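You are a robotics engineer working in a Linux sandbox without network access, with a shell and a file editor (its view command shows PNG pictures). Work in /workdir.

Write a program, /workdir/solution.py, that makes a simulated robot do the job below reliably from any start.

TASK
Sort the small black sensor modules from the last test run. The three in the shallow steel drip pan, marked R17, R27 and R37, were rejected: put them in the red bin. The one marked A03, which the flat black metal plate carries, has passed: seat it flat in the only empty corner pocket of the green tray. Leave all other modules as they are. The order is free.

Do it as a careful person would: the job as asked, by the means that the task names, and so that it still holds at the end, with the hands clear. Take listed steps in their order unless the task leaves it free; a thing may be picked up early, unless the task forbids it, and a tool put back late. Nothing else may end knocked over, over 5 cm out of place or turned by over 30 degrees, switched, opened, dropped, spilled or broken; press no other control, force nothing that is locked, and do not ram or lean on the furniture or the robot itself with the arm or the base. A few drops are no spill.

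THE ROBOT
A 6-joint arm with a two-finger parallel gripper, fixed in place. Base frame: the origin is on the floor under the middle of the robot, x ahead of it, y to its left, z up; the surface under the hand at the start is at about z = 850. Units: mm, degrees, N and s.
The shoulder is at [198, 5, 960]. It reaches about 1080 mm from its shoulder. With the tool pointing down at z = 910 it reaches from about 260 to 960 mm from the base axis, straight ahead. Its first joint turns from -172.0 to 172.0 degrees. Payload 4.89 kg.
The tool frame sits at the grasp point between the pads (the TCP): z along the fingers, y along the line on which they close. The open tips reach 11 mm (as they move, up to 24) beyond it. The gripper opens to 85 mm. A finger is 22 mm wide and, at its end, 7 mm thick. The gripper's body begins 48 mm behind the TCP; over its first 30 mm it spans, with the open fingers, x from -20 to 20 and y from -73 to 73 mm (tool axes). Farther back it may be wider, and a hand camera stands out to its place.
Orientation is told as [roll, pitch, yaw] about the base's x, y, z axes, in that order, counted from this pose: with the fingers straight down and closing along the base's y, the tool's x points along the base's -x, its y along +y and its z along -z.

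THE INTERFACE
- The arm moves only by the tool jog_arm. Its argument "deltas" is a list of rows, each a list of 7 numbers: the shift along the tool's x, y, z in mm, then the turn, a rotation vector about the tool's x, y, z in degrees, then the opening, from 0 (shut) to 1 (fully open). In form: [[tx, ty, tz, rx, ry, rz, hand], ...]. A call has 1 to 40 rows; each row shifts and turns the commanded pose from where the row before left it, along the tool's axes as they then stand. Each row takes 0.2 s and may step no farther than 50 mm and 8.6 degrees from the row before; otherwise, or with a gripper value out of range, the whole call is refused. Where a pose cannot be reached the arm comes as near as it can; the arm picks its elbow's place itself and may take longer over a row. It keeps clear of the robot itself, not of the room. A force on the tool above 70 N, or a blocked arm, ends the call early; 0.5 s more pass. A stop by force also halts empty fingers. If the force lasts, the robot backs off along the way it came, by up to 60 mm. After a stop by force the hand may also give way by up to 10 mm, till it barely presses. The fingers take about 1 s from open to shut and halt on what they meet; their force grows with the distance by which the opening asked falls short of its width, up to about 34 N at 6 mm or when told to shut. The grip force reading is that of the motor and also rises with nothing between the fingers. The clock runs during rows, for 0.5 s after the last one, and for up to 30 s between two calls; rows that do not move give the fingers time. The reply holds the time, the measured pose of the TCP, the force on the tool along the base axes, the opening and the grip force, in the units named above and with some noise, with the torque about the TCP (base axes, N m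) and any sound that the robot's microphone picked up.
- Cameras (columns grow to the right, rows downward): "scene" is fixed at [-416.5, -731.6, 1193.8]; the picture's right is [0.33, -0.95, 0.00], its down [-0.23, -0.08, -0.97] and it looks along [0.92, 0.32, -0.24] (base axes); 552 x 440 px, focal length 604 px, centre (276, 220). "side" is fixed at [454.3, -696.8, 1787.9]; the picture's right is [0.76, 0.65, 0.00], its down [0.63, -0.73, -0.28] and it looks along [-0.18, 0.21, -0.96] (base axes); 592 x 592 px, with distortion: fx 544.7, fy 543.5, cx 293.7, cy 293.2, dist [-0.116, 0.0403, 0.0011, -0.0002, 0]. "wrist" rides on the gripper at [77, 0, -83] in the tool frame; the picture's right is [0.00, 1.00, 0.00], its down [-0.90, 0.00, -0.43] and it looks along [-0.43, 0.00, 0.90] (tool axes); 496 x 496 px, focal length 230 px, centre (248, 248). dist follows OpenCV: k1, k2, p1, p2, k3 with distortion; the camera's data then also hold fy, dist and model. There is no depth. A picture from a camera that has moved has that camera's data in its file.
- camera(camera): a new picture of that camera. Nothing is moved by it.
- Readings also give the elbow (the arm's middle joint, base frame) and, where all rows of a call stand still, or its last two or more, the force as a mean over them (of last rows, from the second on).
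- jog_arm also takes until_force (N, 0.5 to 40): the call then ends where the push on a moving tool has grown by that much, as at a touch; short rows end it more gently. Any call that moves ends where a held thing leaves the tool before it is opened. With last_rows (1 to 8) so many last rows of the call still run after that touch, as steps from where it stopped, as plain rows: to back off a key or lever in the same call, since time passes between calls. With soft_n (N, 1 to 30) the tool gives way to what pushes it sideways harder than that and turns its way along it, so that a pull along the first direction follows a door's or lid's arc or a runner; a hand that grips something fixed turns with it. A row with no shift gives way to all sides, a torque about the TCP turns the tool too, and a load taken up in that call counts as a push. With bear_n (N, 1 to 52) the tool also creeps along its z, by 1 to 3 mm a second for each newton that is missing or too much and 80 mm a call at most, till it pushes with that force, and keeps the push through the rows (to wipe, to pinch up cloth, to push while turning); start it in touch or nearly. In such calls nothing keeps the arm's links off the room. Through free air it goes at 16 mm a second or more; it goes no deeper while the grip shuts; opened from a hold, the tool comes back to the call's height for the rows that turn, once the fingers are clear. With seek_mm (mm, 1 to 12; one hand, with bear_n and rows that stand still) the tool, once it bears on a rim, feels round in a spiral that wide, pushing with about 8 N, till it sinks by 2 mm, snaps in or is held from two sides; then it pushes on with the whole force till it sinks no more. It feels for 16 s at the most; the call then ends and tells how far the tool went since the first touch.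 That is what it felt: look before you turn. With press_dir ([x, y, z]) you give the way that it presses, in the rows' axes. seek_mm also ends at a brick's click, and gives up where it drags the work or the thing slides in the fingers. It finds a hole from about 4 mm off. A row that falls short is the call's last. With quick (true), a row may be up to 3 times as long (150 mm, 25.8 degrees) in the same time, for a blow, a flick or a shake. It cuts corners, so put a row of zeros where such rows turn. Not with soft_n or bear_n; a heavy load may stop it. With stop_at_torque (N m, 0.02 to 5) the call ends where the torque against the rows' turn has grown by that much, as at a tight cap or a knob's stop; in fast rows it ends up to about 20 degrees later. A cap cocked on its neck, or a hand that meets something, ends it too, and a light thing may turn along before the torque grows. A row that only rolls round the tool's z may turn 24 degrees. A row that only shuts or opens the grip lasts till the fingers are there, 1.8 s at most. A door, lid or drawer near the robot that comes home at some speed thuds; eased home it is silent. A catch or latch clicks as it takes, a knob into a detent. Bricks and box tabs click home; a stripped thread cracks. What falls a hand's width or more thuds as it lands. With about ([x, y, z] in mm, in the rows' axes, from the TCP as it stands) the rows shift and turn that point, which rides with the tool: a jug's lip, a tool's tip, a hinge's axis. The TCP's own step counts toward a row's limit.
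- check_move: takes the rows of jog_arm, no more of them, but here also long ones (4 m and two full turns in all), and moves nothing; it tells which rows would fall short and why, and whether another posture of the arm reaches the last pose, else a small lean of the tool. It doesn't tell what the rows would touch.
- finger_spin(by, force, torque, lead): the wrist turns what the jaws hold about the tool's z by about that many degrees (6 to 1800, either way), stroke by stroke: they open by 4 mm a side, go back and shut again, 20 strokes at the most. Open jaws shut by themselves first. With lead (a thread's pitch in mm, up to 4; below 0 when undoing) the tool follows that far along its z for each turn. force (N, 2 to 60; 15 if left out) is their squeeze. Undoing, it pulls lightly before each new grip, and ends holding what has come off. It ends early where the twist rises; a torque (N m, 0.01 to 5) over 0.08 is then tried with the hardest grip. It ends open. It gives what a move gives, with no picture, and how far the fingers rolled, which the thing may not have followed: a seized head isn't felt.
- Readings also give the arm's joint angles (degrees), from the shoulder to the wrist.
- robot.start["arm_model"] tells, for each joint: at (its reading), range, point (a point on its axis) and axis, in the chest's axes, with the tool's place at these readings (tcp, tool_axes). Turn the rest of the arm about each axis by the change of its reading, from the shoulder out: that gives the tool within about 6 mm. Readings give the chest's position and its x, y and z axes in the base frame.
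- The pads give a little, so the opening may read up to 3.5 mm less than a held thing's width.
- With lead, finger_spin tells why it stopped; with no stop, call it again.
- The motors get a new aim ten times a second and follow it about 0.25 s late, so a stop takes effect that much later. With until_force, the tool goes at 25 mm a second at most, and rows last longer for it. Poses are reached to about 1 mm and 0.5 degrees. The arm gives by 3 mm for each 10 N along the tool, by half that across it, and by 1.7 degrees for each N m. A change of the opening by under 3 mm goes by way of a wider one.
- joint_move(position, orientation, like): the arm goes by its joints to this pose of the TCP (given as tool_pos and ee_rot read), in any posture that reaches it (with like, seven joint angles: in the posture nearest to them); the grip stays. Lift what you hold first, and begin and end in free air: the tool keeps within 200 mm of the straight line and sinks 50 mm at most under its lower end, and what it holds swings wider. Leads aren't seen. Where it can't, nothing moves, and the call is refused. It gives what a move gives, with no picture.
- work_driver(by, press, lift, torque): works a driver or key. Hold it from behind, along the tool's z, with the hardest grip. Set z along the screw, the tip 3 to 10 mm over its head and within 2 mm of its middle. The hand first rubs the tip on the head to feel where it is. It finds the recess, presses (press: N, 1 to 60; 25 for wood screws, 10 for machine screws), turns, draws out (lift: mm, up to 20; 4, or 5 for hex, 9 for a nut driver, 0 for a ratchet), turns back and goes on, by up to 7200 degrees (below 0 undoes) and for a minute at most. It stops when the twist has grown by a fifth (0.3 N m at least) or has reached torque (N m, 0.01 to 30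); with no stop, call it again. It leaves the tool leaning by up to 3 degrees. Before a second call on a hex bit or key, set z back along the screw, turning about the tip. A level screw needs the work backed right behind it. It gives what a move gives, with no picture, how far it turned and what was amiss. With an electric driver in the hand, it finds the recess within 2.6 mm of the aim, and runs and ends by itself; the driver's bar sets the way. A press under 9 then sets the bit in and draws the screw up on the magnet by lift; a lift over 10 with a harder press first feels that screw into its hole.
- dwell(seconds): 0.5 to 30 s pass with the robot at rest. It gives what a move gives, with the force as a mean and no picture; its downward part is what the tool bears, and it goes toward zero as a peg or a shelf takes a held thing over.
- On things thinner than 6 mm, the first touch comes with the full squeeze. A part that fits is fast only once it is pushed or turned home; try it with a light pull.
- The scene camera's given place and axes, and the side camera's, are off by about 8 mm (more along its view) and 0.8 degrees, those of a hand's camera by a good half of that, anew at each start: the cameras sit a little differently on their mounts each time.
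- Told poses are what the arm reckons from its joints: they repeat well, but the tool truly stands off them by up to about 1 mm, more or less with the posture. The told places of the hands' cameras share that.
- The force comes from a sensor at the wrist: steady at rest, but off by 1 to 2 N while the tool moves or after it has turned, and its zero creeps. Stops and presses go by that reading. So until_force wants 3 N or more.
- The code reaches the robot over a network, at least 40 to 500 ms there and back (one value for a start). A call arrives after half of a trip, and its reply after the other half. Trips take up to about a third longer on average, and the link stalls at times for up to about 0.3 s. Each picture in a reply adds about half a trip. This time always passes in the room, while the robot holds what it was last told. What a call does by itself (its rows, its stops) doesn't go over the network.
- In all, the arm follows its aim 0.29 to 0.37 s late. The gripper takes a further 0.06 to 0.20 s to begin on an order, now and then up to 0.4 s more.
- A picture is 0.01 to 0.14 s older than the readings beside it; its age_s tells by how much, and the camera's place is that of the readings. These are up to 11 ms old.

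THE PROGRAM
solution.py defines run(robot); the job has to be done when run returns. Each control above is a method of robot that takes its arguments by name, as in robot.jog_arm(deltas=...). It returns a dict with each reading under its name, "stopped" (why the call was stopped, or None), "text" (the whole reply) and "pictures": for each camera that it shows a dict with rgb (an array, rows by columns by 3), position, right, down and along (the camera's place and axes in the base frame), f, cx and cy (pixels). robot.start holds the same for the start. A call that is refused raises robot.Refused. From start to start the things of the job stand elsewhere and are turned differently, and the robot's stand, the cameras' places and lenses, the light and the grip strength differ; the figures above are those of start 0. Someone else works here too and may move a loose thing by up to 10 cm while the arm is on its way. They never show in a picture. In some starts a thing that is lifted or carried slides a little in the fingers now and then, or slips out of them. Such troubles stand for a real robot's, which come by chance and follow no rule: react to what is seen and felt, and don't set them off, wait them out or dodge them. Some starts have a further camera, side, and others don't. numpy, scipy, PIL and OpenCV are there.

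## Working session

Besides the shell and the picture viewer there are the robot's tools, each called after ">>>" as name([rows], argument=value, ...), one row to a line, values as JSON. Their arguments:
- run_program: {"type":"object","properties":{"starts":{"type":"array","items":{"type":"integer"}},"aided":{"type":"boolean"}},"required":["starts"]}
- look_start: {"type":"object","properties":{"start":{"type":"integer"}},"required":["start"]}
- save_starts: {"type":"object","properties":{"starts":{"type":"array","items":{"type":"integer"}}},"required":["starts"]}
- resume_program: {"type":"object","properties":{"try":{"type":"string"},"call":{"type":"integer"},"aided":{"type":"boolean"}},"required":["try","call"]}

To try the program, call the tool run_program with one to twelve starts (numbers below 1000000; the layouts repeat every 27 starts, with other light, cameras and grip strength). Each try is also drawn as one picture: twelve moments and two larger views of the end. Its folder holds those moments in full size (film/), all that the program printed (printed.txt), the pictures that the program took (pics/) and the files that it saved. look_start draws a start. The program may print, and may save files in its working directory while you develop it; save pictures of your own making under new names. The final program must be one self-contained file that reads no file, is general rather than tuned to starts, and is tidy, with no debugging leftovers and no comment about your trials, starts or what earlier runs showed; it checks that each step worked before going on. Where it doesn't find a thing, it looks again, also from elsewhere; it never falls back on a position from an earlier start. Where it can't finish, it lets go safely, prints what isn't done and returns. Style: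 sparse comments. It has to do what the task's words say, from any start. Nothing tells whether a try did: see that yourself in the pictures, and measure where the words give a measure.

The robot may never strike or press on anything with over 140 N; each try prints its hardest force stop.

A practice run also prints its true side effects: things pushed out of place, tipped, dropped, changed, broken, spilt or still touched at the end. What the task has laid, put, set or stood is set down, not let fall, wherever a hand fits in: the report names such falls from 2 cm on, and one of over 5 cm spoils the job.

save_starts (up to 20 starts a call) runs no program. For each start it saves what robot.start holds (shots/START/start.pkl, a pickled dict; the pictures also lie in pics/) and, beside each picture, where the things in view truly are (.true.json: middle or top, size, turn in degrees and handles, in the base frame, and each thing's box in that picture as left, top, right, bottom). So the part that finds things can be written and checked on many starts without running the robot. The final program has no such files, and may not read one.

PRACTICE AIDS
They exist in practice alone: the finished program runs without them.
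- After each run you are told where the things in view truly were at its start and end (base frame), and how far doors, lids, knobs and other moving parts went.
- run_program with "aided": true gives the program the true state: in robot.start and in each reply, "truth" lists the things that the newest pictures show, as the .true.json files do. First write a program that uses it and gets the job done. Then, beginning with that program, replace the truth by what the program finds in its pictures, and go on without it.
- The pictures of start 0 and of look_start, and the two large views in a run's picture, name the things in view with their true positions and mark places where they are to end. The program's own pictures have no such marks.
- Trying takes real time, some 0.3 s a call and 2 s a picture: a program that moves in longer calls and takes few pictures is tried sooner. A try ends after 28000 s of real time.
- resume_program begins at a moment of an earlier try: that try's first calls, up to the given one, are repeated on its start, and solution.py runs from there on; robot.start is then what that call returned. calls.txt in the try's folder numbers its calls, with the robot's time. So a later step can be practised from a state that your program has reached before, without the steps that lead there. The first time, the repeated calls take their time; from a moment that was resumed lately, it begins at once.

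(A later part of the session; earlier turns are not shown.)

```bash
cd /workdir/dev; ls; wc -l part*.py; cat part1.py
```

```text
aided1.py
aided2.py
cal.py
data.py
g2.py
g3.py
geo.py
mont.py
part1.py
part2.py
part3.py
sol.py
summ.py
t1.py
t2.py
t3.py
t4.py
t5.py
  451 part1.py
  108 part2.py
  193 part3.py
  752 total
"""Puts the three rejected sensor modules in the red bin and seats A03 in the green tray.

Lengths are in mm and angles in degrees. x and y are the base's; z counts from the bench top.
"""
import itertools
from functools import cached_property, lru_cache

import cv2
import numpy as np
from scipy.ndimage import map_coordinates
from scipy.optimize import least_squares, minimize
from scipy.spatial.transform import Rotation
from scipy.special import ndtr

REJECTED = ("R17", "R27", "R37")
PASSED = ("A03",)

BENCH_Z = 850.0
FULL_OPENING = 85.0
UP = np.array([0.0, 0.0, 1.0])

MODULE = (26.0, 15.0, 9.0)
PLATE = (92.0, 62.0, 3.0)
PAN = (136.0, 108.0, 8.0)
TRAY = (126.0, 152.0, 7.0)
POCKET = (30.6, 20.0)
POCKETS = [(x, y) for x in (-39.6, 0.0, 39.6) for y in (-54.0, -18.0, 18.0, 54.0)]
CORNERS = [POCKETS[i] for i in (0, 3, 8, 11)]
FLOOR = 3.0  # about that of the pan, the plate, the pockets and the bin alike
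BIN = (185.0, 88.0, 50.0)
BIN_INSIDE = ((-87.0, 76.0), (-38.0, 38.0))

# Heights of the TCP, and how much wider than a module the fingers open.
SURVEY_Z = 290.0
SEARCH_Z = 110.0
TRAVEL_Z = 96.0
CLOSE_Z = 60.0
LOW_TRAVEL_Z = 46.0
JAW_ROOM = 11.0
RELEASE_ROOM = 7.0


# ---------------------------------------------------------------- geometry

class Pose:
    """A place, a turn about the vertical, and then a lean (a level rotation vector)."""

    def __init__(self, at, yaw=0.0, lean=(0.0, 0.0)):
        self.at = np.array(at, float)
        self.yaw = float(yaw)
        self.lean = np.array(lean, float)
        self.axes = np.array([heading(yaw), heading(yaw + 90), UP]).T
        if self.lean.any():
            self.axes = Rotation.from_rotvec([*self.lean, 0], degrees=True).as_matrix() @ self.axes

    def place(self, points):
        return np.asarray(points, float) @ self.axes.T + self.at

    def local(self, points):
        return (np.asarray(points, float) - self.at) @ self.axes

    def at_height(self, z):
        return Pose([*self.at[:2], z], self.yaw, self.lean)

    def shifted(self, by):
        return Pose(self.at + by, self.yaw, self.lean)

    def toward(self, other, share):
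        return Pose(self.at + share * (other.at - self.at), self.yaw + share * (other.yaw - self.yaw),
                    self.lean + share * (other.lean - self.lean))

    def holds(self, point, size):
        return beyond(*self.local(point)[:2], size) < 0


def heading(angle):
    return np.array([np.cos(np.radians(angle)), np.sin(np.radians(angle)), 0.0])


def bearing(vector):
    return np.degrees(np.arctan2(vector[1], vector[0]))


def pointing(way, angle):
    """The lean that swings the fingers by this angle toward this bearing."""
    return angle * heading(way - 90)[:2]


def nearest_turn(angle, to, period=360):
    return to + (angle - to + period / 2) % period - period / 2


def apart(a, b):
    return float(np.hypot(a[0] - b[0], a[1] - b[1]))


def box(xs, ys, zs):
    return np.array(list(itertools.product(xs, ys, zs)), float)


def slab(size, zs, centre=(0.0, 0.0)):
    half = np.array([-0.5, 0.5])
    return box(centre[0] + size[0] * half, centre[1] + size[1] * half, zs)


def beyond(x, y, size):
    """How far a point lies outside a centred rectangle; negative inside."""
    return np.maximum(np.abs(x) - size[0] / 2, np.abs(y) - size[1] / 2)


def level_grid(centre, radius, cell, z):
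    steps = np.arange(-round(radius / cell), round(radius / cell) + 1) * cell
    x, y = np.meshgrid(centre[0] + steps, centre[1] + steps)
    return np.dstack([x, y, np.full_like(x, z)])


def tip_depth(opening):
    """How far the fingertips stand out beyond the TCP."""
    return np.sqrt(57.15 ** 2 - (opening / 2 - 4.9) ** 2) - 32.6


def hand_parts(opening):
    """The gripper as convex parts in the hand's frame: y closes, z is up, the camera is at -x."""
    y, z = opening / 2, -tip_depth(opening)
    swing = np.arcsin((y - 4.9) / 57.15)
    crank = np.array([30.6, 84.0]) + 31.7 * np.array([np.sin(swing + 0.97), -np.cos(swing + 0.97)])
    profiles = [
        (11.0, [(y, z), (y + 7, z), (y + 9, z + 36), (y, z + 38)]),
        (13.5, [(y + 1, z + 38), (y + 11, z + 33), (y + 31, z + 47), (y + 31, z + 56), (y + 3, z + 50)]),
        (19.5, [(y + 2, z + 42), (y + 13, z + 40), (20, 80), (6, 76)]),
        (13.5, [(y + 20, z + 52), (y + 32, z + 49), crank + (8, 0), crank + (-6, 6)]),
    ]
    fingers = [np.array([(x, side * a, b) for a, b in profile for x in (-half, half)])
               for side in (-1, 1) for half, profile in profiles]
    return fingers + [np.vstack([slab((40, 50), [48]), slab((70, 40), [70]), slab((50, 84), [78])])]


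def solid_points(solids):
    """Points spread over the edges and diagonals of convex solids."""
    pairs = np.array([pair for corners in solids for pair in itertools.combinations(corners, 2)])
    return np.linspace(pairs[:, 0], pairs[:, 1], 9).reshape(-1, 3)


def hand_points(opening):
    camera = box((-102, -64), (-16, 16), (73, 112))
    return solid_points(hand_parts(opening) + [camera])


def clearance(points, shifts, obstacles):
    """For each level shift of the points, their least distance from the (pose, size) boxes."""
    least = np.full(len(shifts), 100.0)
    for pose, size in obstacles:
        low = points[points[:, 2] < pose.at[2] + size[2] + 1.5]
        if len(low):
            local = pose.local(low + shifts[:, None])
            least = np.minimum(least, beyond(local[..., 0], local[..., 1], size).min(axis=1))
    return least


# ---------------------------------------------------------------- pictures

class Shot:
    """A picture with its camera. `error` is the camera's shift and turn and the bench's rise."""

    def __init__(self, picture, error=np.zeros(7), hand=None, opening=0.0):
        self.rgb = np.asarray(picture["rgb"], np.float32)
        self.told_at = np.array(picture["position"], float) - BENCH_Z * UP
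        self.told_axes = np.array([picture["right"], picture["down"], picture["along"]], float).T
        self.focal = picture["f"]
        self.centre = np.array([picture["cx"], picture["cy"]]) - 0.5
        self.hand, self.opening = hand, opening
        self.correct(error)

    def correct(self, error):
        self.at = self.told_at + self.told_axes @ error[:3] - error[6] * UP
        self.axes = self.told_axes @ Rotation.from_rotvec(error[3:6], degrees=True).as_matrix()
        parts = hand_parts(self.opening) if self.hand else []
        self.hidden = cv2.dilate(self.cover(self.hand.place(part) for part in parts), np.ones((7, 7)))

    def project(self, points):
        seen = (points - self.at) @ self.axes
        return seen[..., :2] / np.maximum(seen[..., 2:], 1.0) * self.focal + self.centre

    def outline(self, corners):
        return cv2.convexHull(self.project(corners).astype(np.float32))[:, 0]

    def cover(self, solids):
        mask = np.zeros(self.rgb.shape[:2], np.uint8)
        for corners in solids:
            cv2.fillConvexPoly(mask, np.round(self.outline(corners) * 8).astype(np.int32), 1, shift=3)
        return mask

    def pixels(self, image, where):
        """Values at these pixels; NaN off the picture and behind the hand."""
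        index = [where[..., 1], where[..., 0]]
        values = map_coordinates(image, index, order=1, cval=np.nan)
        return np.where(map_coordinates(self.hidden, index, order=0), np.nan, values)

    def sample(self, image, points):
        return self.pixels(image, self.project(points))

    def edge_score(self, image, corners, scale, gap):
        """From -1 to 1: how far the image is higher just inside a convex solid's outline than outside."""
        start = self.outline(corners)
        edge = np.roll(start, -1, axis=0) - start
        length = np.linalg.norm(edge, axis=1) + 1e-6
        inward = edge[:, ::-1] * (-gap, gap) / length[:, None]
        along = start + edge * np.arange(0.1, 0.95, 0.1)[:, None, None]
        inner, outer = self.pixels(image, np.array([along + inward, along - inward]))
        return float(np.nansum(np.tanh((inner - outer) / scale) * length) / length.sum() / len(along))

    @cached_property
    def grey(self):
        return self.rgb.mean(axis=2)

    @cached_property
    def light(self):
        return np.log(cv2.GaussianBlur(self.grey, (0, 0), 0.6) + 15)

    @cached_property
    def colours(self):
        return cv2.split(cv2.GaussianBlur(self.rgb, (0, 0), 0.8) + 8)

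    @cached_property
    def green(self):
        r, g, b = self.colours
        return np.clip((np.minimum(g - r, 2 * (g - b)) / g - 0.08) / 0.16, 0, 1)

    @cached_property
    def red(self):
        r, g, b = self.colours
        return np.clip(((r - g - np.abs(g - b) / 2) / r - 0.3) / 0.15, 0, 1)

    @cached_property
    def black(self):
        """Darkness, in which a module's gold contacts count as dark too."""
        r, g, b = self.colours
        gold = np.clip(((g - b) / r - 0.25) / 0.1, 0, 1) * (r > g)
        return -np.log(np.maximum(r, g) * (1 - gold) + 0.5 * b * gold + 7)

    @cached_property
    def edges(self):
        slope = np.hypot(*np.gradient(self.light))
        return np.clip((slope - 0.025) / 0.05, 0, 1)

    @cached_property
    def spots(self):
        """Rays, in the camera's axes, to small dark spots on plain ground."""
        grey = cv2.GaussianBlur(self.grey, (0, 0), 0.6)
        ground = cv2.medianBlur(np.clip(grey, 0, 255).astype(np.uint8), 21)
        mask = (grey < 0.78 * ground) & (ground > 40) & (self.hidden == 0)
        _, _, stats, middles = cv2.connectedComponentsWithStats(mask.astype(np.uint8))
        rays = []
        for (_, _, w, h, area), middle in zip(stats[1:], middles[1:]):
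            radius = max(w, h) / 2 + 2
            reach = int(radius + 4)
            u, v = np.round(middle).astype(int)
            roundish = area >= max(2, w * h / 2) and max(w, h) <= min(16, 2 * min(w, h) + 1)
            if not roundish or min(u, v, grey.shape[1] - 1 - u, grey.shape[0] - 1 - v) < reach:
                continue
            rows, cols = np.mgrid[v - reach:v + reach + 1, u - reach:u + reach + 1]
            distance = np.hypot(cols - middle[0], rows - middle[1])
            ring = (distance > radius) & (distance < radius + 3)
            plane = np.dstack([np.ones_like(distance), cols - u, rows - v])
            patch = grey[rows, cols]
            level = plane @ np.linalg.lstsq(plane[ring], patch[ring], rcond=None)[0]
            depth = 1 - patch / np.maximum(level, 1)
            weight = np.clip(depth - 0.2 * depth.max(), 0, None) * (distance <= radius)
            if depth[ring].std() < 0.05 and weight.any():
                pixel = np.array([(weight * cols).sum(), (weight * rows).sum()]) / weight.sum()
                rays.append([*((pixel - self.centre) / self.focal), 1.0])
        return rays


def calibrate(shots):
    """The wrist camera's error that makes the bench's holes coincide in all views, or None."""
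    sights = [(i, shot.told_at, shot.told_axes, ray) for i, shot in enumerate(shots) for ray in shot.spots
              if (shot.told_axes @ ray)[2] < -0.6 * np.linalg.norm(ray)]
    if len(sights) < 15:
        return None
    view, origins, axes, rays = map(np.array, zip(*sights))

    def landings(error):
        start = origins + axes @ error[:3]
        way = np.einsum("nij,nj->ni", axes, Rotation.from_rotvec(error[3:6], degrees=True).apply(rays))
        return (start + way * ((error[6] - start[:, 2]) / way[:, 2])[:, None])[:, :2]

    def misfit(error, first, second, weight, gate):
        points = landings(error)
        miss = points[first] - points[second]
        miss /= np.sqrt(1 + (miss ** 2).sum(axis=1, keepdims=True) / (gate / 3) ** 2)
        return np.r_[(miss * weight[:, None]).ravel(), error / [5, 5, 6, 0.5, 0.5, 0.5, 2]]

    error = np.zeros(7)
    height = origins[:, 2]
    blur = (((landings(error) - origins[:, :2]) ** 2).sum(axis=1) / height + height) / shots[0].focal
    same_view = view[:, None] == view
    for gate in (30, 14, 6, 2.5):
        points = landings(error)
        distance = np.linalg.norm(points[:, None] - points, axis=2)
        lone = ((distance < 1.5 * gate) & same_view).sum(axis=1) == 1
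        paired = (distance < gate) & ~same_view & lone & lone[:, None]
        first, second = np.nonzero(np.triu(paired))
        noise = 0.15 * np.sqrt(blur[first] ** 2 + blur[second] ** 2 + 1)
        weight = np.sqrt(2 / (paired.sum(axis=1)[first] + 1)) / noise
        fit = least_squares(misfit, error, args=(first, second, weight, gate))
        error = fit.x
    doubt = np.sqrt(np.diag(np.linalg.inv(fit.jac.T @ fit.jac)))
    return error if len(first) >= 15 and doubt[:3].max() < 1.5 else None


# ---------------------------------------------------------------- finding things

BIN_SOLID = np.vstack([box((-93, 57), (-44, 44), (46, 50)), box((-91, 77), (-42, 42), [0]),
                       box([92], (-42, 42), [25])])


def plan_view(shots, feature, grid):
    """A feature seen from straight above, as a mean over the shots; NaN where none sees it."""
    layers = np.array([shot.sample(getattr(shot, feature), grid) for shot in shots])
    count = np.isfinite(layers).sum(axis=0)
    return np.where(count, np.nansum(layers, axis=0) / np.maximum(count, 1), np.nan).astype(np.float32)


def match(plan, grid, pattern, radius, yaws, noise, least, spacing):
    """Poses, best first, at which pattern(x, y) correlates with a plan view. NaN is 'don't care'."""
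    cell = grid[0, 1, 0] - grid[0, 0, 0]
    window = level_grid((0, 0), radius, cell, 0)
    seen = np.isfinite(plan)
    if not seen.any():
        return []
    plan = np.where(seen, plan - np.median(plan[seen]), 0).astype(np.float32)
    scores = []
    for yaw in yaws:
        x, y, _ = np.moveaxis(Pose((0, 0, 0), yaw).local(window), 2, 0)
        wanted = pattern(x, y)
        weight = np.isfinite(wanted) / np.isfinite(wanted).sum()
        kernel = np.nan_to_num((wanted - np.nanmean(wanted)) / np.nanstd(wanted)) * weight
        weight, kernel = weight.astype(np.float32), kernel.astype(np.float32)
        spread = cv2.filter2D(plan ** 2, -1, weight) - cv2.filter2D(plan, -1, weight) ** 2
        scores.append(cv2.filter2D(plan, -1, kernel) / np.sqrt(np.maximum(spread, 0) + noise ** 2))
    in_view = cv2.blur(seen.astype(np.float32), window.shape[:2], borderType=cv2.BORDER_CONSTANT)
    best, turn = np.max(scores, axis=0) * (in_view > 0.6), np.argmax(scores, axis=0)
    found = []
    while len(found) < 40 and best.max() > least:
        peak = np.unravel_index(best.argmax(), best.shape)
        found.append(Pose(grid[peak], yaws[turn[peak]]))
        best[np.linalg.norm(grid - grid[peak], axis=2) < spacing] = 0
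    return found


def refine(score, pose, step, turn):
    """The best level pose near the given one, and its score."""
    def moved(change):
        return Pose(pose.at + [change[0] * step, change[1] * step, 0], pose.yaw + change[2] * turn)

    options = {"initial_simplex": np.vstack([np.zeros(3), np.eye(3)]) - 0.25, "xatol": 0.03, "fatol": 1.0}
    fit = minimize(lambda change: -score(moved(change)), np.zeros(3), method="Nelder-Mead", options=options)
    return moved(fit.x), -fit.fun


def patch_pattern(size, border):
    def pattern(x, y):
        out = beyond(x, y, size)
        return np.where(out < border, np.clip(0.5 - out / 1.5, 0, 1), np.nan)
    return pattern


def rim_pattern(x, y):
    off = np.abs(beyond(x, y, PAN) + 2)
    return np.where(off < 14, np.exp(-(off / 4) ** 2), np.nan)


def find_colour(shots, feature, grid):
    """The middle of the largest patch of a colour, or None."""
    cell = grid[0, 1, 0] - grid[0, 0, 0]
    patches = []
    for shot in shots:
        mask = (plan_view([shot], feature, grid) > 0.7).astype(np.uint8)
        count, labels = cv2.connectedComponents(cv2.morphologyEx(mask, cv2.MORPH_OPEN, np.ones((2, 2))))
        patches += [grid[labels == i] for i in range(1, count)]
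    largest = max(patches, key=len, default=[])
    return largest.mean(axis=0) if len(largest) * cell ** 2 > 4000 else None


def find_plate(shots, near, radius):
    grid = level_grid(near, radius, 2.5, PLATE[2])
    light = plan_view(shots, "light", grid)
    dark = cv2.morphologyEx(np.nan_to_num(light), cv2.MORPH_CLOSE, np.ones((32, 32))) - light
    found = match(np.clip(dark / 0.5, 0, 1), grid, patch_pattern(PLATE, 14), 76, range(0, 180, 6), 0.15, 0.7, 80)
    return found[0] if found else None


def find_pan(shots, near, radius):
    grid = level_grid(near, radius, 2.0, PAN[2] - 2)
    edges = cv2.GaussianBlur(plan_view(shots, "edges", grid), (5, 5), 1.0)
    for pose in match(edges, grid, rim_pattern, 104, range(0, 180, 3), 0.1, 0.5, 80):
        floor = pose.place(level_grid((0, 0), 45, 5, 0))
        if np.nanmean(plan_view(shots, "green", floor)) < 0.2:
            return pose
    return None


def find_tray(shots, near, radius):
    grid = level_grid(near, radius, 3.0, TRAY[2])
    found = match(plan_view(shots, "green", grid), grid, patch_pattern(TRAY, 18), 125,
                  range(0, 180, 4), 0.1, 0.6, 80)
    return found[0].at_height(0) if found else None


def fit_tray(shot, guess):
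    """The tray's exact pose from a close picture, or None if it isn't at the guess."""
    rims = [slab(POCKET, [TRAY[2]], at) for at in POCKETS]
    rims = [rim for rim in rims if np.isfinite(shot.sample(shot.black, guess.place(rim))).all()]
    if len(rims) < 3:
        return None

    def score(pose, gap):
        pockets = np.mean([shot.edge_score(shot.black, pose.place(rim), 0.3, gap) for rim in rims])
        return pockets + 0.5 * shot.edge_score(shot.green, pose.place(slab(TRAY, [0, TRAY[2]])), 1.0, gap)

    tray, _ = refine(lambda pose: score(pose, 3.5), guess, 3, 2)
    tray, quality = refine(lambda pose: score(pose, 1.0), tray, 1, 0.7)
    grid = level_grid((0, 0), 120, 3, TRAY[2])
    green = shot.sample(shot.green, tray.place(grid))
    outside = beyond(grid[..., 0], grid[..., 1], TRAY) > 4
    return tray if quality > 0.45 and np.nansum(green[outside]) < 0.08 * np.nansum(green) else None


def is_empty(shot, tray, pocket):
    floor = level_grid(pocket, 7, 1, TRAY[2])
    return np.nan_to_num(shot.sample(shot.green, tray.place(floor))).mean() > 0.75


def find_bin(shot, near, radius, yaws):
    """The bin's pose, with x toward its low end, or None if too little of it shows."""
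    middle = find_colour([shot], "red", level_grid(near, radius, 4.0, BIN[2] / 2))
    if middle is None:
        return None
    red = cv2.morphologyEx(shot.red, cv2.MORPH_CLOSE, np.ones((5, 5)))
    votes = (2 * red - 1) * (shot.hidden == 0)
    all_red = votes[votes > 0].sum()

    def overlap(pose):
        mask = shot.cover([pose.place(BIN_SOLID)])
        return cv2.mean(votes, mask)[0] * cv2.countNonZero(mask) / all_red

    fits = [refine(overlap, Pose([*middle[:2], 0], yaw), 25, 25) for yaw in yaws]
    pose, quality = refine(overlap, max(fits, key=lambda fit: fit[1])[0], 5, 3)
    whole = cv2.contourArea(shot.outline(pose.place(BIN_SOLID)))
    return pose if quality > 0.7 and all_red > 0.4 * whole else None
```

```bash
cd /workdir/dev; cat part2.py
```

```text
# ---------------------------------------------------------------- finding modules

# A module's x runs along it, from its mark to its metal can; z counts from what it lies on.
BODY_TOP = 7.2
MARK_X = -8.9
MARK_GRID = box(MARK_X + np.linspace(-3.6, 3.6, 19), np.linspace(-6.4, 6.4, 33), [BODY_TOP])
CAN = slab((9.6, 11.5), (BODY_TOP + 0.8, MODULE[2]), (6.3, 0))
BODIES = {"upright": slab((25.6, 14.2), (0, BODY_TOP)),
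          "back": slab((25.6, 14.2), (MODULE[2] - BODY_TOP, MODULE[2])),
          "side": slab((25.6, 7.6), (0, MODULE[1]))}
# Each sign is one stroke through points of a 10 by 10 grid, written as pairs of digits.
STROKES = {"A": "00 49 59 90 82 12", "R": "00 09 79 98 95 74 04 54 90", "0": "30 02 07 39 69 97 92 60 30",
           "1": "17 59 50 00 90", "2": "07 29 79 97 85 12 00 90", "3": "07 29 79 97 75 45 74 92 70 20 02",
           "7": "09 99 54 30"}


@lru_cache
def mark_print(text, blur):
    """How a mark looks on MARK_GRID."""
    ink = np.zeros((160, 280), np.uint8)
    for sign, (left, width) in zip(text, ((-5.0, 3.05), (-0.8, 2.25), (2.65, 2.25))):
        stroke = np.array([(int(a), int(b)) for a, b in STROKES[sign].split()]) / 9
        stroke = (stroke * (width, -3.6) + (left, 1.8)) * 20 + (140, 80)
        cv2.polylines(ink, [np.round(stroke).astype(np.int32)], False, 1, 18)
    ink = cv2.GaussianBlur(ink.astype(float), (0, 0), 20 * blur)
    return map_coordinates(ink, [80 - 20 * (MARK_GRID[:, 0] - MARK_X), 140 - 20 * MARK_GRID[:, 1]], order=1)


@lru_cache
def mark_common(blur):
    """An orthonormal basis of what all marks share: a bright bar on even ground."""
    x, y = MARK_GRID[:, 0] - MARK_X, MARK_GRID[:, 1]
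    bars = [ndtr((2.25 - np.abs(x)) / soft) * ndtr((5.4 - np.abs(y)) / soft) for soft in (blur, blur + 0.5)]
    return np.linalg.qr(np.array([np.ones_like(x), *bars, bars[0] * y]).T)[0]


def correlation(seen, wanted, noise):
    seen, wanted = seen - seen.mean(), wanted - wanted.mean()
    return float(seen @ wanted / np.sqrt((seen @ seen + len(seen) * noise ** 2) * (wanted @ wanted)))


def read_mark(shot, pose):
    """How well the likeliest mark fits, in its fine detail and as a whole, and that mark."""
    seen = map_coordinates(shot.grey, shot.project(pose.place(MARK_GRID)).T[::-1], order=1)
    blur = round(0.8 * np.linalg.norm(pose.at - shot.at) / shot.focal, 1)
    common = mark_common(blur)
    detail = seen - common @ (seen @ common)
    prints = {mark: mark_print(mark, blur) for mark in REJECTED + PASSED}
    return max((correlation(detail, ink - common @ (ink @ common), 1), correlation(seen, ink, 4), mark)
               for mark, ink in prints.items())


class Module(Pose):
    """A module fitted to a picture: upright, on its back or on its side."""

    def __init__(self, shot, guess, lie):
        def score(pose, gap):
            outline = shot.edge_score(shot.black, pose.place(BODIES[lie]), 0.5, gap)
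            if lie != "upright":
                return outline
            detail, whole, _ = read_mark(shot, pose)
            can = shot.edge_score(shot.light, pose.place(CAN), 0.5, gap)
            return 4 * whole + can + outline + detail * (gap < 2)

        pose, _ = refine(lambda pose: score(pose, 2.0), guess, 1.5, 8)
        pose, _ = refine(lambda pose: score(pose, 1.0), pose, 0.6, 3)
        super().__init__(pose.at, pose.yaw)
        self.lie, self.mark = lie, None
        self.size = (MODULE[0], MODULE[2], MODULE[1]) if lie == "side" else MODULE
        self.sight = (shot.at - self.place(BODY_TOP * UP)) / (shot.at[2] - self.at[2] - BODY_TOP)
        self.quality = shot.edge_score(shot.black, self.place(BODIES[lie]), 0.3, 2.0)
        if lie == "upright":
            detail, whole, mark = read_mark(shot, self)
            shape = self.quality + shot.edge_score(shot.light, self.place(CAN), 0.3, 1.0)
            self.mark = mark if detail > 0.65 else None
            self.credible = whole > 0.75 and (self.mark is not None or shape > 0.85)
            self.quality = 1 + detail + shape / 2
        else:
            face = self.place(box(range(-10, 11, 2), (-2, 0, 2), [self.size[2]]))
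            coloured = np.nan_to_num(shot.sample(shot.green, face) + shot.sample(shot.red, face)).mean()
            self.credible = self.quality > 0.75 and coloured < 0.5


def top_pattern(x, y):
    lens = np.hypot(x + 1, y) < 3.4
    body = (beyond(x + 5.3, y, (14, 12.5)) <= 0) & ~lens
    return np.where(body, np.clip(0.5 - beyond(x - MARK_X, y, (4.6, 10.6)) / 1.5, 0, 1), np.nan)


def find_modules(shot, near, radius, ignore=lambda pose: False):
    """The modules around a place, clearest first, each placed as if it lay at the height FLOOR."""
    grid = level_grid(near, radius + 15, 0.9, FLOOR + BODY_TOP)
    light, black = plan_view([shot], "light", grid), plan_view([shot], "black", grid)
    guesses = [(pose, "upright") for pose in match(light, grid, top_pattern, 14, range(0, 360, 12), 0.1, 0.66, 9)]
    for lie in ("back", "side"):
        pattern = patch_pattern(np.ptp(BODIES[lie], axis=0) + 2, 4)
        guesses += [(pose, lie) for pose in match(black, grid, pattern, 22, range(0, 180, 12), 0.1, 0.66, 12)]
    fits = [Module(shot, pose.at_height(FLOOR), lie) for pose, lie in guesses
            if apart(pose.at, near) < radius and not ignore(pose)]
    found = []
    for module in sorted(fits, key=lambda fit: -fit.quality):
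        taken = any(other.holds(point, np.add(other.size, 2)) for other in found
                    for point in module.place([(MARK_X, 0, 0), (0, 0, 0)]))
        if module.credible and not taken and not ignore(module):
            found.append(module)
    return found
```

```bash
cd /workdir/dev; cat part3.py; cat aided1.py
```

```text
# ---------------------------------------------------------------- the arm

class Trouble(Exception):
    """A step did not work."""


class Arm:
    TOOL = np.diag([-1.0, 1.0, -1.0])  # the tool's axes in the hand's frame
    WRIST_HEIGHT, WRIST_LINK, SIDE_STEP, STRETCH = 242.0, 100.0, 134.0, 806.0

    def __init__(self, robot):
        self.robot = robot
        self.reading = robot.start
        self.opening = FULL_OPENING
        self.holding = False
        self.error = np.zeros(7)
        self.shots = []
        first_joint = np.dot(robot.start["arm_model"]["point"][0], robot.start["chest axes"])
        self.shoulder = robot.start["chest position"] + first_joint - BENCH_Z * UP

    @property
    def hand(self):
        at = np.array(self.reading["tool_pos"]) - (BENCH_Z + self.error[6]) * UP
        axes = Rotation.from_euler("xyz", self.reading["ee_rot"], degrees=True)
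        lean = Rotation.align_vectors([axes.apply(UP)], [UP])[0]
        yaw = bearing((lean.inv() * axes).apply(heading(0)))
        return Pose(at, nearest_turn(yaw, self.outward(at)), lean.as_rotvec(degrees=True)[:2])

    @property
    def tip_height(self):
        pads = np.vstack(hand_parts(self.reading["opening"]))
        return self.hand.place(pads)[:, 2].min()

    def outward(self, point):
        return bearing(point - self.shoulder)

    def reaches(self, places, axes):
        wrist = places + self.WRIST_HEIGHT * axes[:, 2] - self.shoulder
        x, y = wrist[..., 0], wrist[..., 1]
        turn = np.arctan2(y, x) - np.arcsin(np.minimum(self.SIDE_STEP / np.hypot(x, y), 1))
        left = np.stack([-np.sin(turn), np.cos(turn), 0 * turn], axis=-1)
        link = np.cross(left, axes[:, 2])
        link *= self.WRIST_LINK / np.linalg.norm(link, axis=-1, keepdims=True)
        return np.linalg.norm(wrist - self.SIDE_STEP * left - link, axis=-1) < self.STRETCH

    def within_reach(self, pose):
        """The pose, with the fingers pointing as much farther out as it takes to get there."""
        for angle in range(0, 41, 5):
            leaning = Pose(pose.at, pose.yaw, pose.lean + pointing(self.outward(pose.at), angle))
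            if self.reaches(leaning.at, leaning.axes):
                return leaning
        raise Trouble("a place is out of reach")

    def jog(self, poses, **options):
        grip = float(self.opening / FULL_OPENING)
        rows = []
        for before, after in zip(poses, poses[1:]):
            axes = before.axes @ self.TOOL
            turn = Rotation.from_matrix(axes.T @ after.axes @ self.TOOL).as_rotvec(degrees=True)
            rows.append([*((after.at - before.at) @ axes).tolist(), *turn.tolist(), grip])
        for first in range(0, len(rows), 40):
            try:
                self.reading = self.robot.jog_arm(deltas=np.round(rows[first:first + 40], 4).tolist(), **options)
            except self.robot.Refused as refusal:
                raise Trouble(f"a move was refused: {refusal}") from refusal
            stopped = self.reading["stopped"]
            if self.holding and (self.reading["opening"] < 4 or "left the tool" in (stopped or "")):
                self.holding = False
                raise Trouble("the module slipped out of the fingers")
            if stopped:
                return stopped
        return None

    def move(self, goal, speed=230.0, opening=None):
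        """Goes in a straight line, easing in and out, and comes to rest."""
        if opening is not None:
            self.opening = opening
        start = self.hand
        turn = np.hypot(goal.yaw - start.yaw, np.linalg.norm(goal.lean - start.lean))
        count = int(np.ceil(np.pi / 2 * max(np.linalg.norm(goal.at - start.at) / (0.2 * speed), turn / 8, 0.1)))
        poses = [start.toward(goal, share) for share in (1 - np.cos(np.linspace(0, np.pi, count + 1))) / 2]
        stopped = self.jog(poses + [goal])
        if stopped or np.linalg.norm(self.hand.at - goal.at) > 10:
            raise Trouble(f"a move ended early ({stopped})")

    def lift(self, height, speed=150.0):
        if self.hand.at[2] < height - 2:
            self.move(self.hand.at_height(height), speed)

    def lower(self, goal, slow_from):
        """Goes down toward the goal until something is touched; tells whether that happened."""
        start = self.hand
        heights = [start.at[2]]
        while heights[-1] > goal.at[2]:
            heights.append(max(heights[-1] - (5.0 if heights[-1] - 5 > slow_from else 1.6), goal.at[2]))
        return self.jog([start] + [goal.at_height(z) for z in heights[1:]], until_force=5) is not None

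    def set_fingers(self, opening):
        self.opening = opening
        self.holding = False
        self.jog([self.hand] * 2)
        return self.reading["opening"]

    def look(self):
        picture = self.robot.camera(camera="wrist")["pictures"]["wrist"]
        shot = Shot(picture, self.error, self.hand, self.reading["opening"])
        if len(self.shots) < 20:
            self.shots.append(shot)
        return shot

    def calibrate_camera(self):
        error = calibrate(self.shots)
        if error is not None:
            self.error = error
            for shot in self.shots:
                shot.correct(error)
        return error is not None


# ---------------------------------------------------------------- choosing poses

def plan_grasp(arm, module, obstacles, tilt, failed):
    """The hand's pose with its tips at the module's foot, and the width that it grips."""
    plans = []
    for turn, shift in itertools.product((90,) if tilt else (0, 90), (0, -6, 6, -12, 12)):
        width = module.size[0 if turn else 1]
        yaw = nearest_turn(module.yaw + turn, arm.outward(module.at), 180)
        hand = arm.within_reach(Pose(module.at + TRAVEL_Z * UP, yaw, pointing(yaw, tilt)))
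        hand = hand.shifted(module.at - hand.place([shift - tilt / 12, 0, -tip_depth(width)]))
        room = clearance(hand.place(hand_points(width + JAW_ROOM)), np.zeros((1, 3)), obstacles)[0]
        repeats = sum(apart(module.at, old.at) < 15 and abs(nearest_turn(yaw - old.yaw, 0, 180)) < 30
                      for old in failed)
        plans.append((2 * max(3 - room, 0) + 0.3 * abs(shift) + turn / 30 + 5 * repeats, hand, width))
    return min(plans, key=lambda plan: plan[0])[1:]


def plan_release(arm, bin_pose, load, width, others, home):
    """The hand's pose for setting its load down in the bin, clear of the walls and of other modules.

    The camera and the wrist stay on the side of `home`, where there is known to be room.
    """
    (x0, x1), (y0, y1) = BIN_INSIDE
    spots = box(np.arange(x0 + 15, x1 - 14, 4), np.arange(y0 + 14, y1 - 13, 4), [0])
    places = bin_pose.place(spots)
    body = np.vstack([hand_points(width + RELEASE_ROOM), solid_points([load])])
    facing, outward = bearing(bin_pose.at - home), arm.outward(bin_pose.at)
    lengthwise = nearest_turn(bin_pose.yaw, outward, 180)
    leans = [(outward, 0)] + [(way, angle) for angle in range(5, 41, 5) for way in (outward, lengthwise)]
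    distance = np.linalg.norm(places - home, axis=1)
    best_cost, best = np.inf, None
    for (way, angle), gap, turn in itertools.product(leans, (0, 4, 8, 12), range(-75, 76, 15)):
        base_cost = gap + 0.3 * angle + 0.03 * abs(turn)
        if base_cost >= best_cost:
            continue
        hand = Pose((0, 0, 0), facing + turn, pointing(way, angle))
        hand = hand.shifted(-hand.place(load.mean(axis=0)))
        hand = hand.shifted((FLOOR + gap - hand.place(body)[:, 2].min()) * UP)
        possible = arm.reaches(places + hand.at_height(TRAVEL_Z + 15).at, hand.axes)
        points = hand.place(body)
        inside = points[points[:, 2] < BIN[2] + 4] @ bin_pose.axes
        walls = np.minimum((spots + inside.min(axis=0))[:, :2] - (x0, y0),
                           (x1, y1) - (spots + inside.max(axis=0))[:, :2]).min(axis=1)
        possible &= walls > 2
        if not possible.any():
            continue
        room = clearance(points, places[possible], [(other, other.size) for other in others])
        cost = (base_cost + np.maximum(8 - walls[possible], 0) + np.maximum(5 - room, 0) + 30 * (room < 1.5)
                + 0.03 * (distance[possible] - distance.min()))
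        if cost.min() < best_cost:
            best_cost, best = cost.min(), (hand.shifted(places[possible][cost.argmin()]), gap)
    if best is None:
        raise Trouble("the inside of the bin is out of reach")
    return best


def plan_detour(shots, start, goal, side):
    """A point between start, goal and side by which the way leads over as bare a bench as can be."""
    grid = level_grid((start + goal) / 2, apart(start, goal) / 2 + 200, 5.0, 5)
    clutter = cv2.blur(np.nan_to_num(plan_view(shots, "edges", grid), nan=1), (9, 9)) > 0.3
    clutter = cv2.GaussianBlur(clutter.astype(np.float32), (0, 0), 8)

    def cost(via):
        total = 0
        for a, b in ((start, via), (via, goal)):
            cells = (np.linspace(a, b, 30) - grid[0, 0])[:, 1::-1] / 5.0
            total += apart(a, b) * (1 + 6 * map_coordinates(clutter, cells.T, order=1, cval=1).mean())
        return total

    shares = [(a, b) for a in np.arange(0.2, 0.85, 0.1) for b in np.arange(0, 1.01 - a, 0.05)]
    via = min((start + a * (goal - start) + b * (side - start) for a, b in shares), key=cost)
    return via if cost(via) < 0.9 * cost((start + goal) / 2) else None
import numpy as np, pickle, time
from scipy.spatial.transform import Rotation as Rot
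R0=np.diag([-1.,1,-1]); Z=np.array([0,0,1.])
def rot(rpy): return Rot.from_euler('xyz',rpy,degrees=True).as_matrix()@R0
def unit(a): return np.array([np.cos(np.radians(a)),np.sin(np.radians(a)),0])
class A:
    def __init__(s,robot):
        s.r=robot; s.last=robot.start; s.g=1; s.log=[]; s.f=open('moves.txt','w')
    @property
    def p(s): return np.array(s.last['tool_pos'])
    @property
    def R(s): return rot(s.last['ee_rot'])
    def go(s,p,R=None,g=None,step=40,still=1,**kw):
        R=s.R if R is None else R; g=s.g if g is None else g; p=np.array(p,float)
        rv=Rot.from_matrix(s.R.T@R).as_rotvec(degrees=True)
        n=int(max(1,np.ceil(np.linalg.norm(p-s.p)/step*1.57),np.ceil(np.linalg.norm(rv)/8.3*1.57)))
        w=np.diff((1-np.cos(np.linspace(0,np.pi,n+1)))/2)
        rows=[];Rc=s.R
        for k in w:
            rows.append([*(Rc.T@(p-s.p)*k),*(rv*k),g]); Rc=Rc@Rot.from_rotvec(rv*k,degrees=True).as_matrix()
        rows+=[[0]*6+[g]]*still
        rows=[[float(x) for x in r] for r in rows]
        for i in range(0,len(rows),40):
            s.last=s.r.jog_arm(deltas=rows[i:i+40],**kw)
            if s.last['stopped']: break
        s.g=g; s.note(p)
        return s.last['stopped']
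    def note(s,p):
        print('go',np.round(p,1),s.last['tool_pos'],s.last['ee_rot'],s.last['force'],s.last['opening'],s.last['grip_force'],s.last['stopped'],s.last['clock'],s.last.get('sound'),file=s.f)
        print('    ',[(t['name'][:3],t['centre'],t['yaw'],t['tilt']) for t in s.last['truth'] if 'reject' in t['name']],file=s.f); s.f.flush()
    def grip(s,g):
        s.g=g; s.last=s.r.jog_arm(deltas=[[0]*6+[g]]); s.note(s.p)
    def pic(s,tag):
        r=s.r.camera(camera='wrist'); s.log.append((tag,r,{k:v for k,v in s.last.items() if k!='pictures'})); s.T=r['truth']
        return r
    def near(s,name,p):
        c=[t for t in s.T if t['name'].startswith(name)]
        return min(c,key=lambda t:np.linalg.norm(np.array(t.get('centre',t.get('top')))[:2]-p[:2]))
def wrap(a,c,per=180): return (a-c+per/2)%per-per/2+c
def pick(a,name,M,tip):
    for k in range(3):
        t=a.near(name,M); M=np.array(t['centre']); R=rot([0,0,wrap(t['yaw']+90,-45)])
        a.go([M[0],M[1],max(a.p[2],930)],R,g=.6)
        a.go(M+45*Z-R[:,0]*45,R,g=.6); a.pic('modA')
        a.go(M+45*Z,R); a.pic('modB')
        t=a.near(name,M)
        if np.linalg.norm(t['centre']-M)<2: break
        print('MOVED',M,t)
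    a.grip(.33)
    a.go([M[0],M[1],t['foot_top_z'][0]+24.3+tip],R,step=8,until_force=5)
    a.grip(0); a.pic('grip')
    return R
def run(robot):
    a=A(robot)
    try: job(a,robot)
    finally: pickle.dump(a.log,open('log.pkl','wb'))
def job(a,robot):
    a.T=robot.start['truth']
    P=np.array(a.near('green tray front',a.p)['top']); P[2]=850
    u=unit(45); v=unit(-45)
    C=P+90*u-40*v
    a.go(C+300*Z,rot([0,0,-60]),still=2); a.pic('survey')
    a.go(C+220*Z+unit(20)*60,rot([0,10,20]),still=2); a.pic('cal')
    a.go(C+140*Z,rot([0,-15,-60]),still=2); a.pic('cal')
    a.go(C+220*Z+unit(-140)*60,rot([0,10,-140]),still=2); a.pic('cal')
    a.go(P-54*u+80*v+80*Z,rot([0,0,-45]),still=2); a.pic('tray')
    M=P+36*u-158*v
    for k in range(3):
        R=pick(a,'sensor module',M,2)
        st=a.go(a.p+25*Z,R,step=10); a.pic('held')
        t=a.near('green tray front',P); Q=np.array(t['top']); R=rot([0,0,wrap(t['yaw']+90,-45)])
        st=st or a.go(Q+55*Z-40*R[:,0],R,step=25); a.pic('heldA')
        st=st or a.go(Q+45*Z,R,step=25); a.pic('heldB')
        if st or a.last['opening']<8:
            print('SLIP',a.last['text']); M=a.p; a.go(a.p+60*Z,g=1); a.pic('lost'); print(a.near('sensor module',M)); continue
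        a.go(Q+22*Z,R,step=3,until_force=4); a.pic('seated')
        a.grip(.28); a.go(Q+55*Z,R); a.go(Q+55*Z-40*R[:,0],R,g=.6); a.pic('after'); break
    for i,(du,dv) in enumerate([(196,-148),(236,-128),(276,-138)]):
        M=P+du*u+dv*v
        for k in range(3):
            a.go([M[0],M[1],980],rot([0,0,-45]),g=.6); a.pic('pan')
            R=pick(a,'rejected',M,1)
            st=a.go([*a.p[:2],965],R,step=20)
            for j in range(2):
                t=a.near('red reject',P); B=np.array(t['centre']); B[2]=852
                S=B+unit(t['yaw'])*(-6+28*(i-1))
                d=S-M; yaw=wrap(t['yaw']+90,np.degrees(np.arctan2(d[1],d[0])))
                rad=S-[60,0,S[2]]; r=np.linalg.norm(rad); tilt=np.clip((r-870)/4.5,0,32)
                R=Rot.from_rotvec(np.cross(rad/r,Z)*tilt,degrees=True).as_matrix()@rot([0,0,yaw])
                st=st or a.go(S-24*R[:,2]+90*Z,R,step=30); a.pic('overbin')
                if np.linalg.norm(np.array(a.near('red reject',P)['centre'])-t['centre'])<3: break
                print('BIN MOVED',t,a.near('red reject',P))
            if st or a.last['opening']<8:
                print('SLIP',a.last['text']); M=a.p; a.go(a.p+20*Z,g=1); a.pic('lost'); print(a.near('rejected',M)); continue
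            if i==0: print(robot.check_move(deltas=[[0,0,50,0,0,0,0],[-600,0,0,0,0,0,0]]).items().__repr__()[:600],robot.check_move(deltas=[[0,0,50,0,0,0,0]]).items().__repr__()[:400],file=a.f)
            a.go(S-24*R[:,2]-4*Z,R,step=8,until_force=4); a.pic('inbin')
            a.grip(.28); a.go(a.p+90*Z,R); a.grip(.6); a.pic('afterbin'); break
    a.go(P+300*u+50*v+250*Z,rot([0,-10,-35]),g=1); a.pic('end')
```

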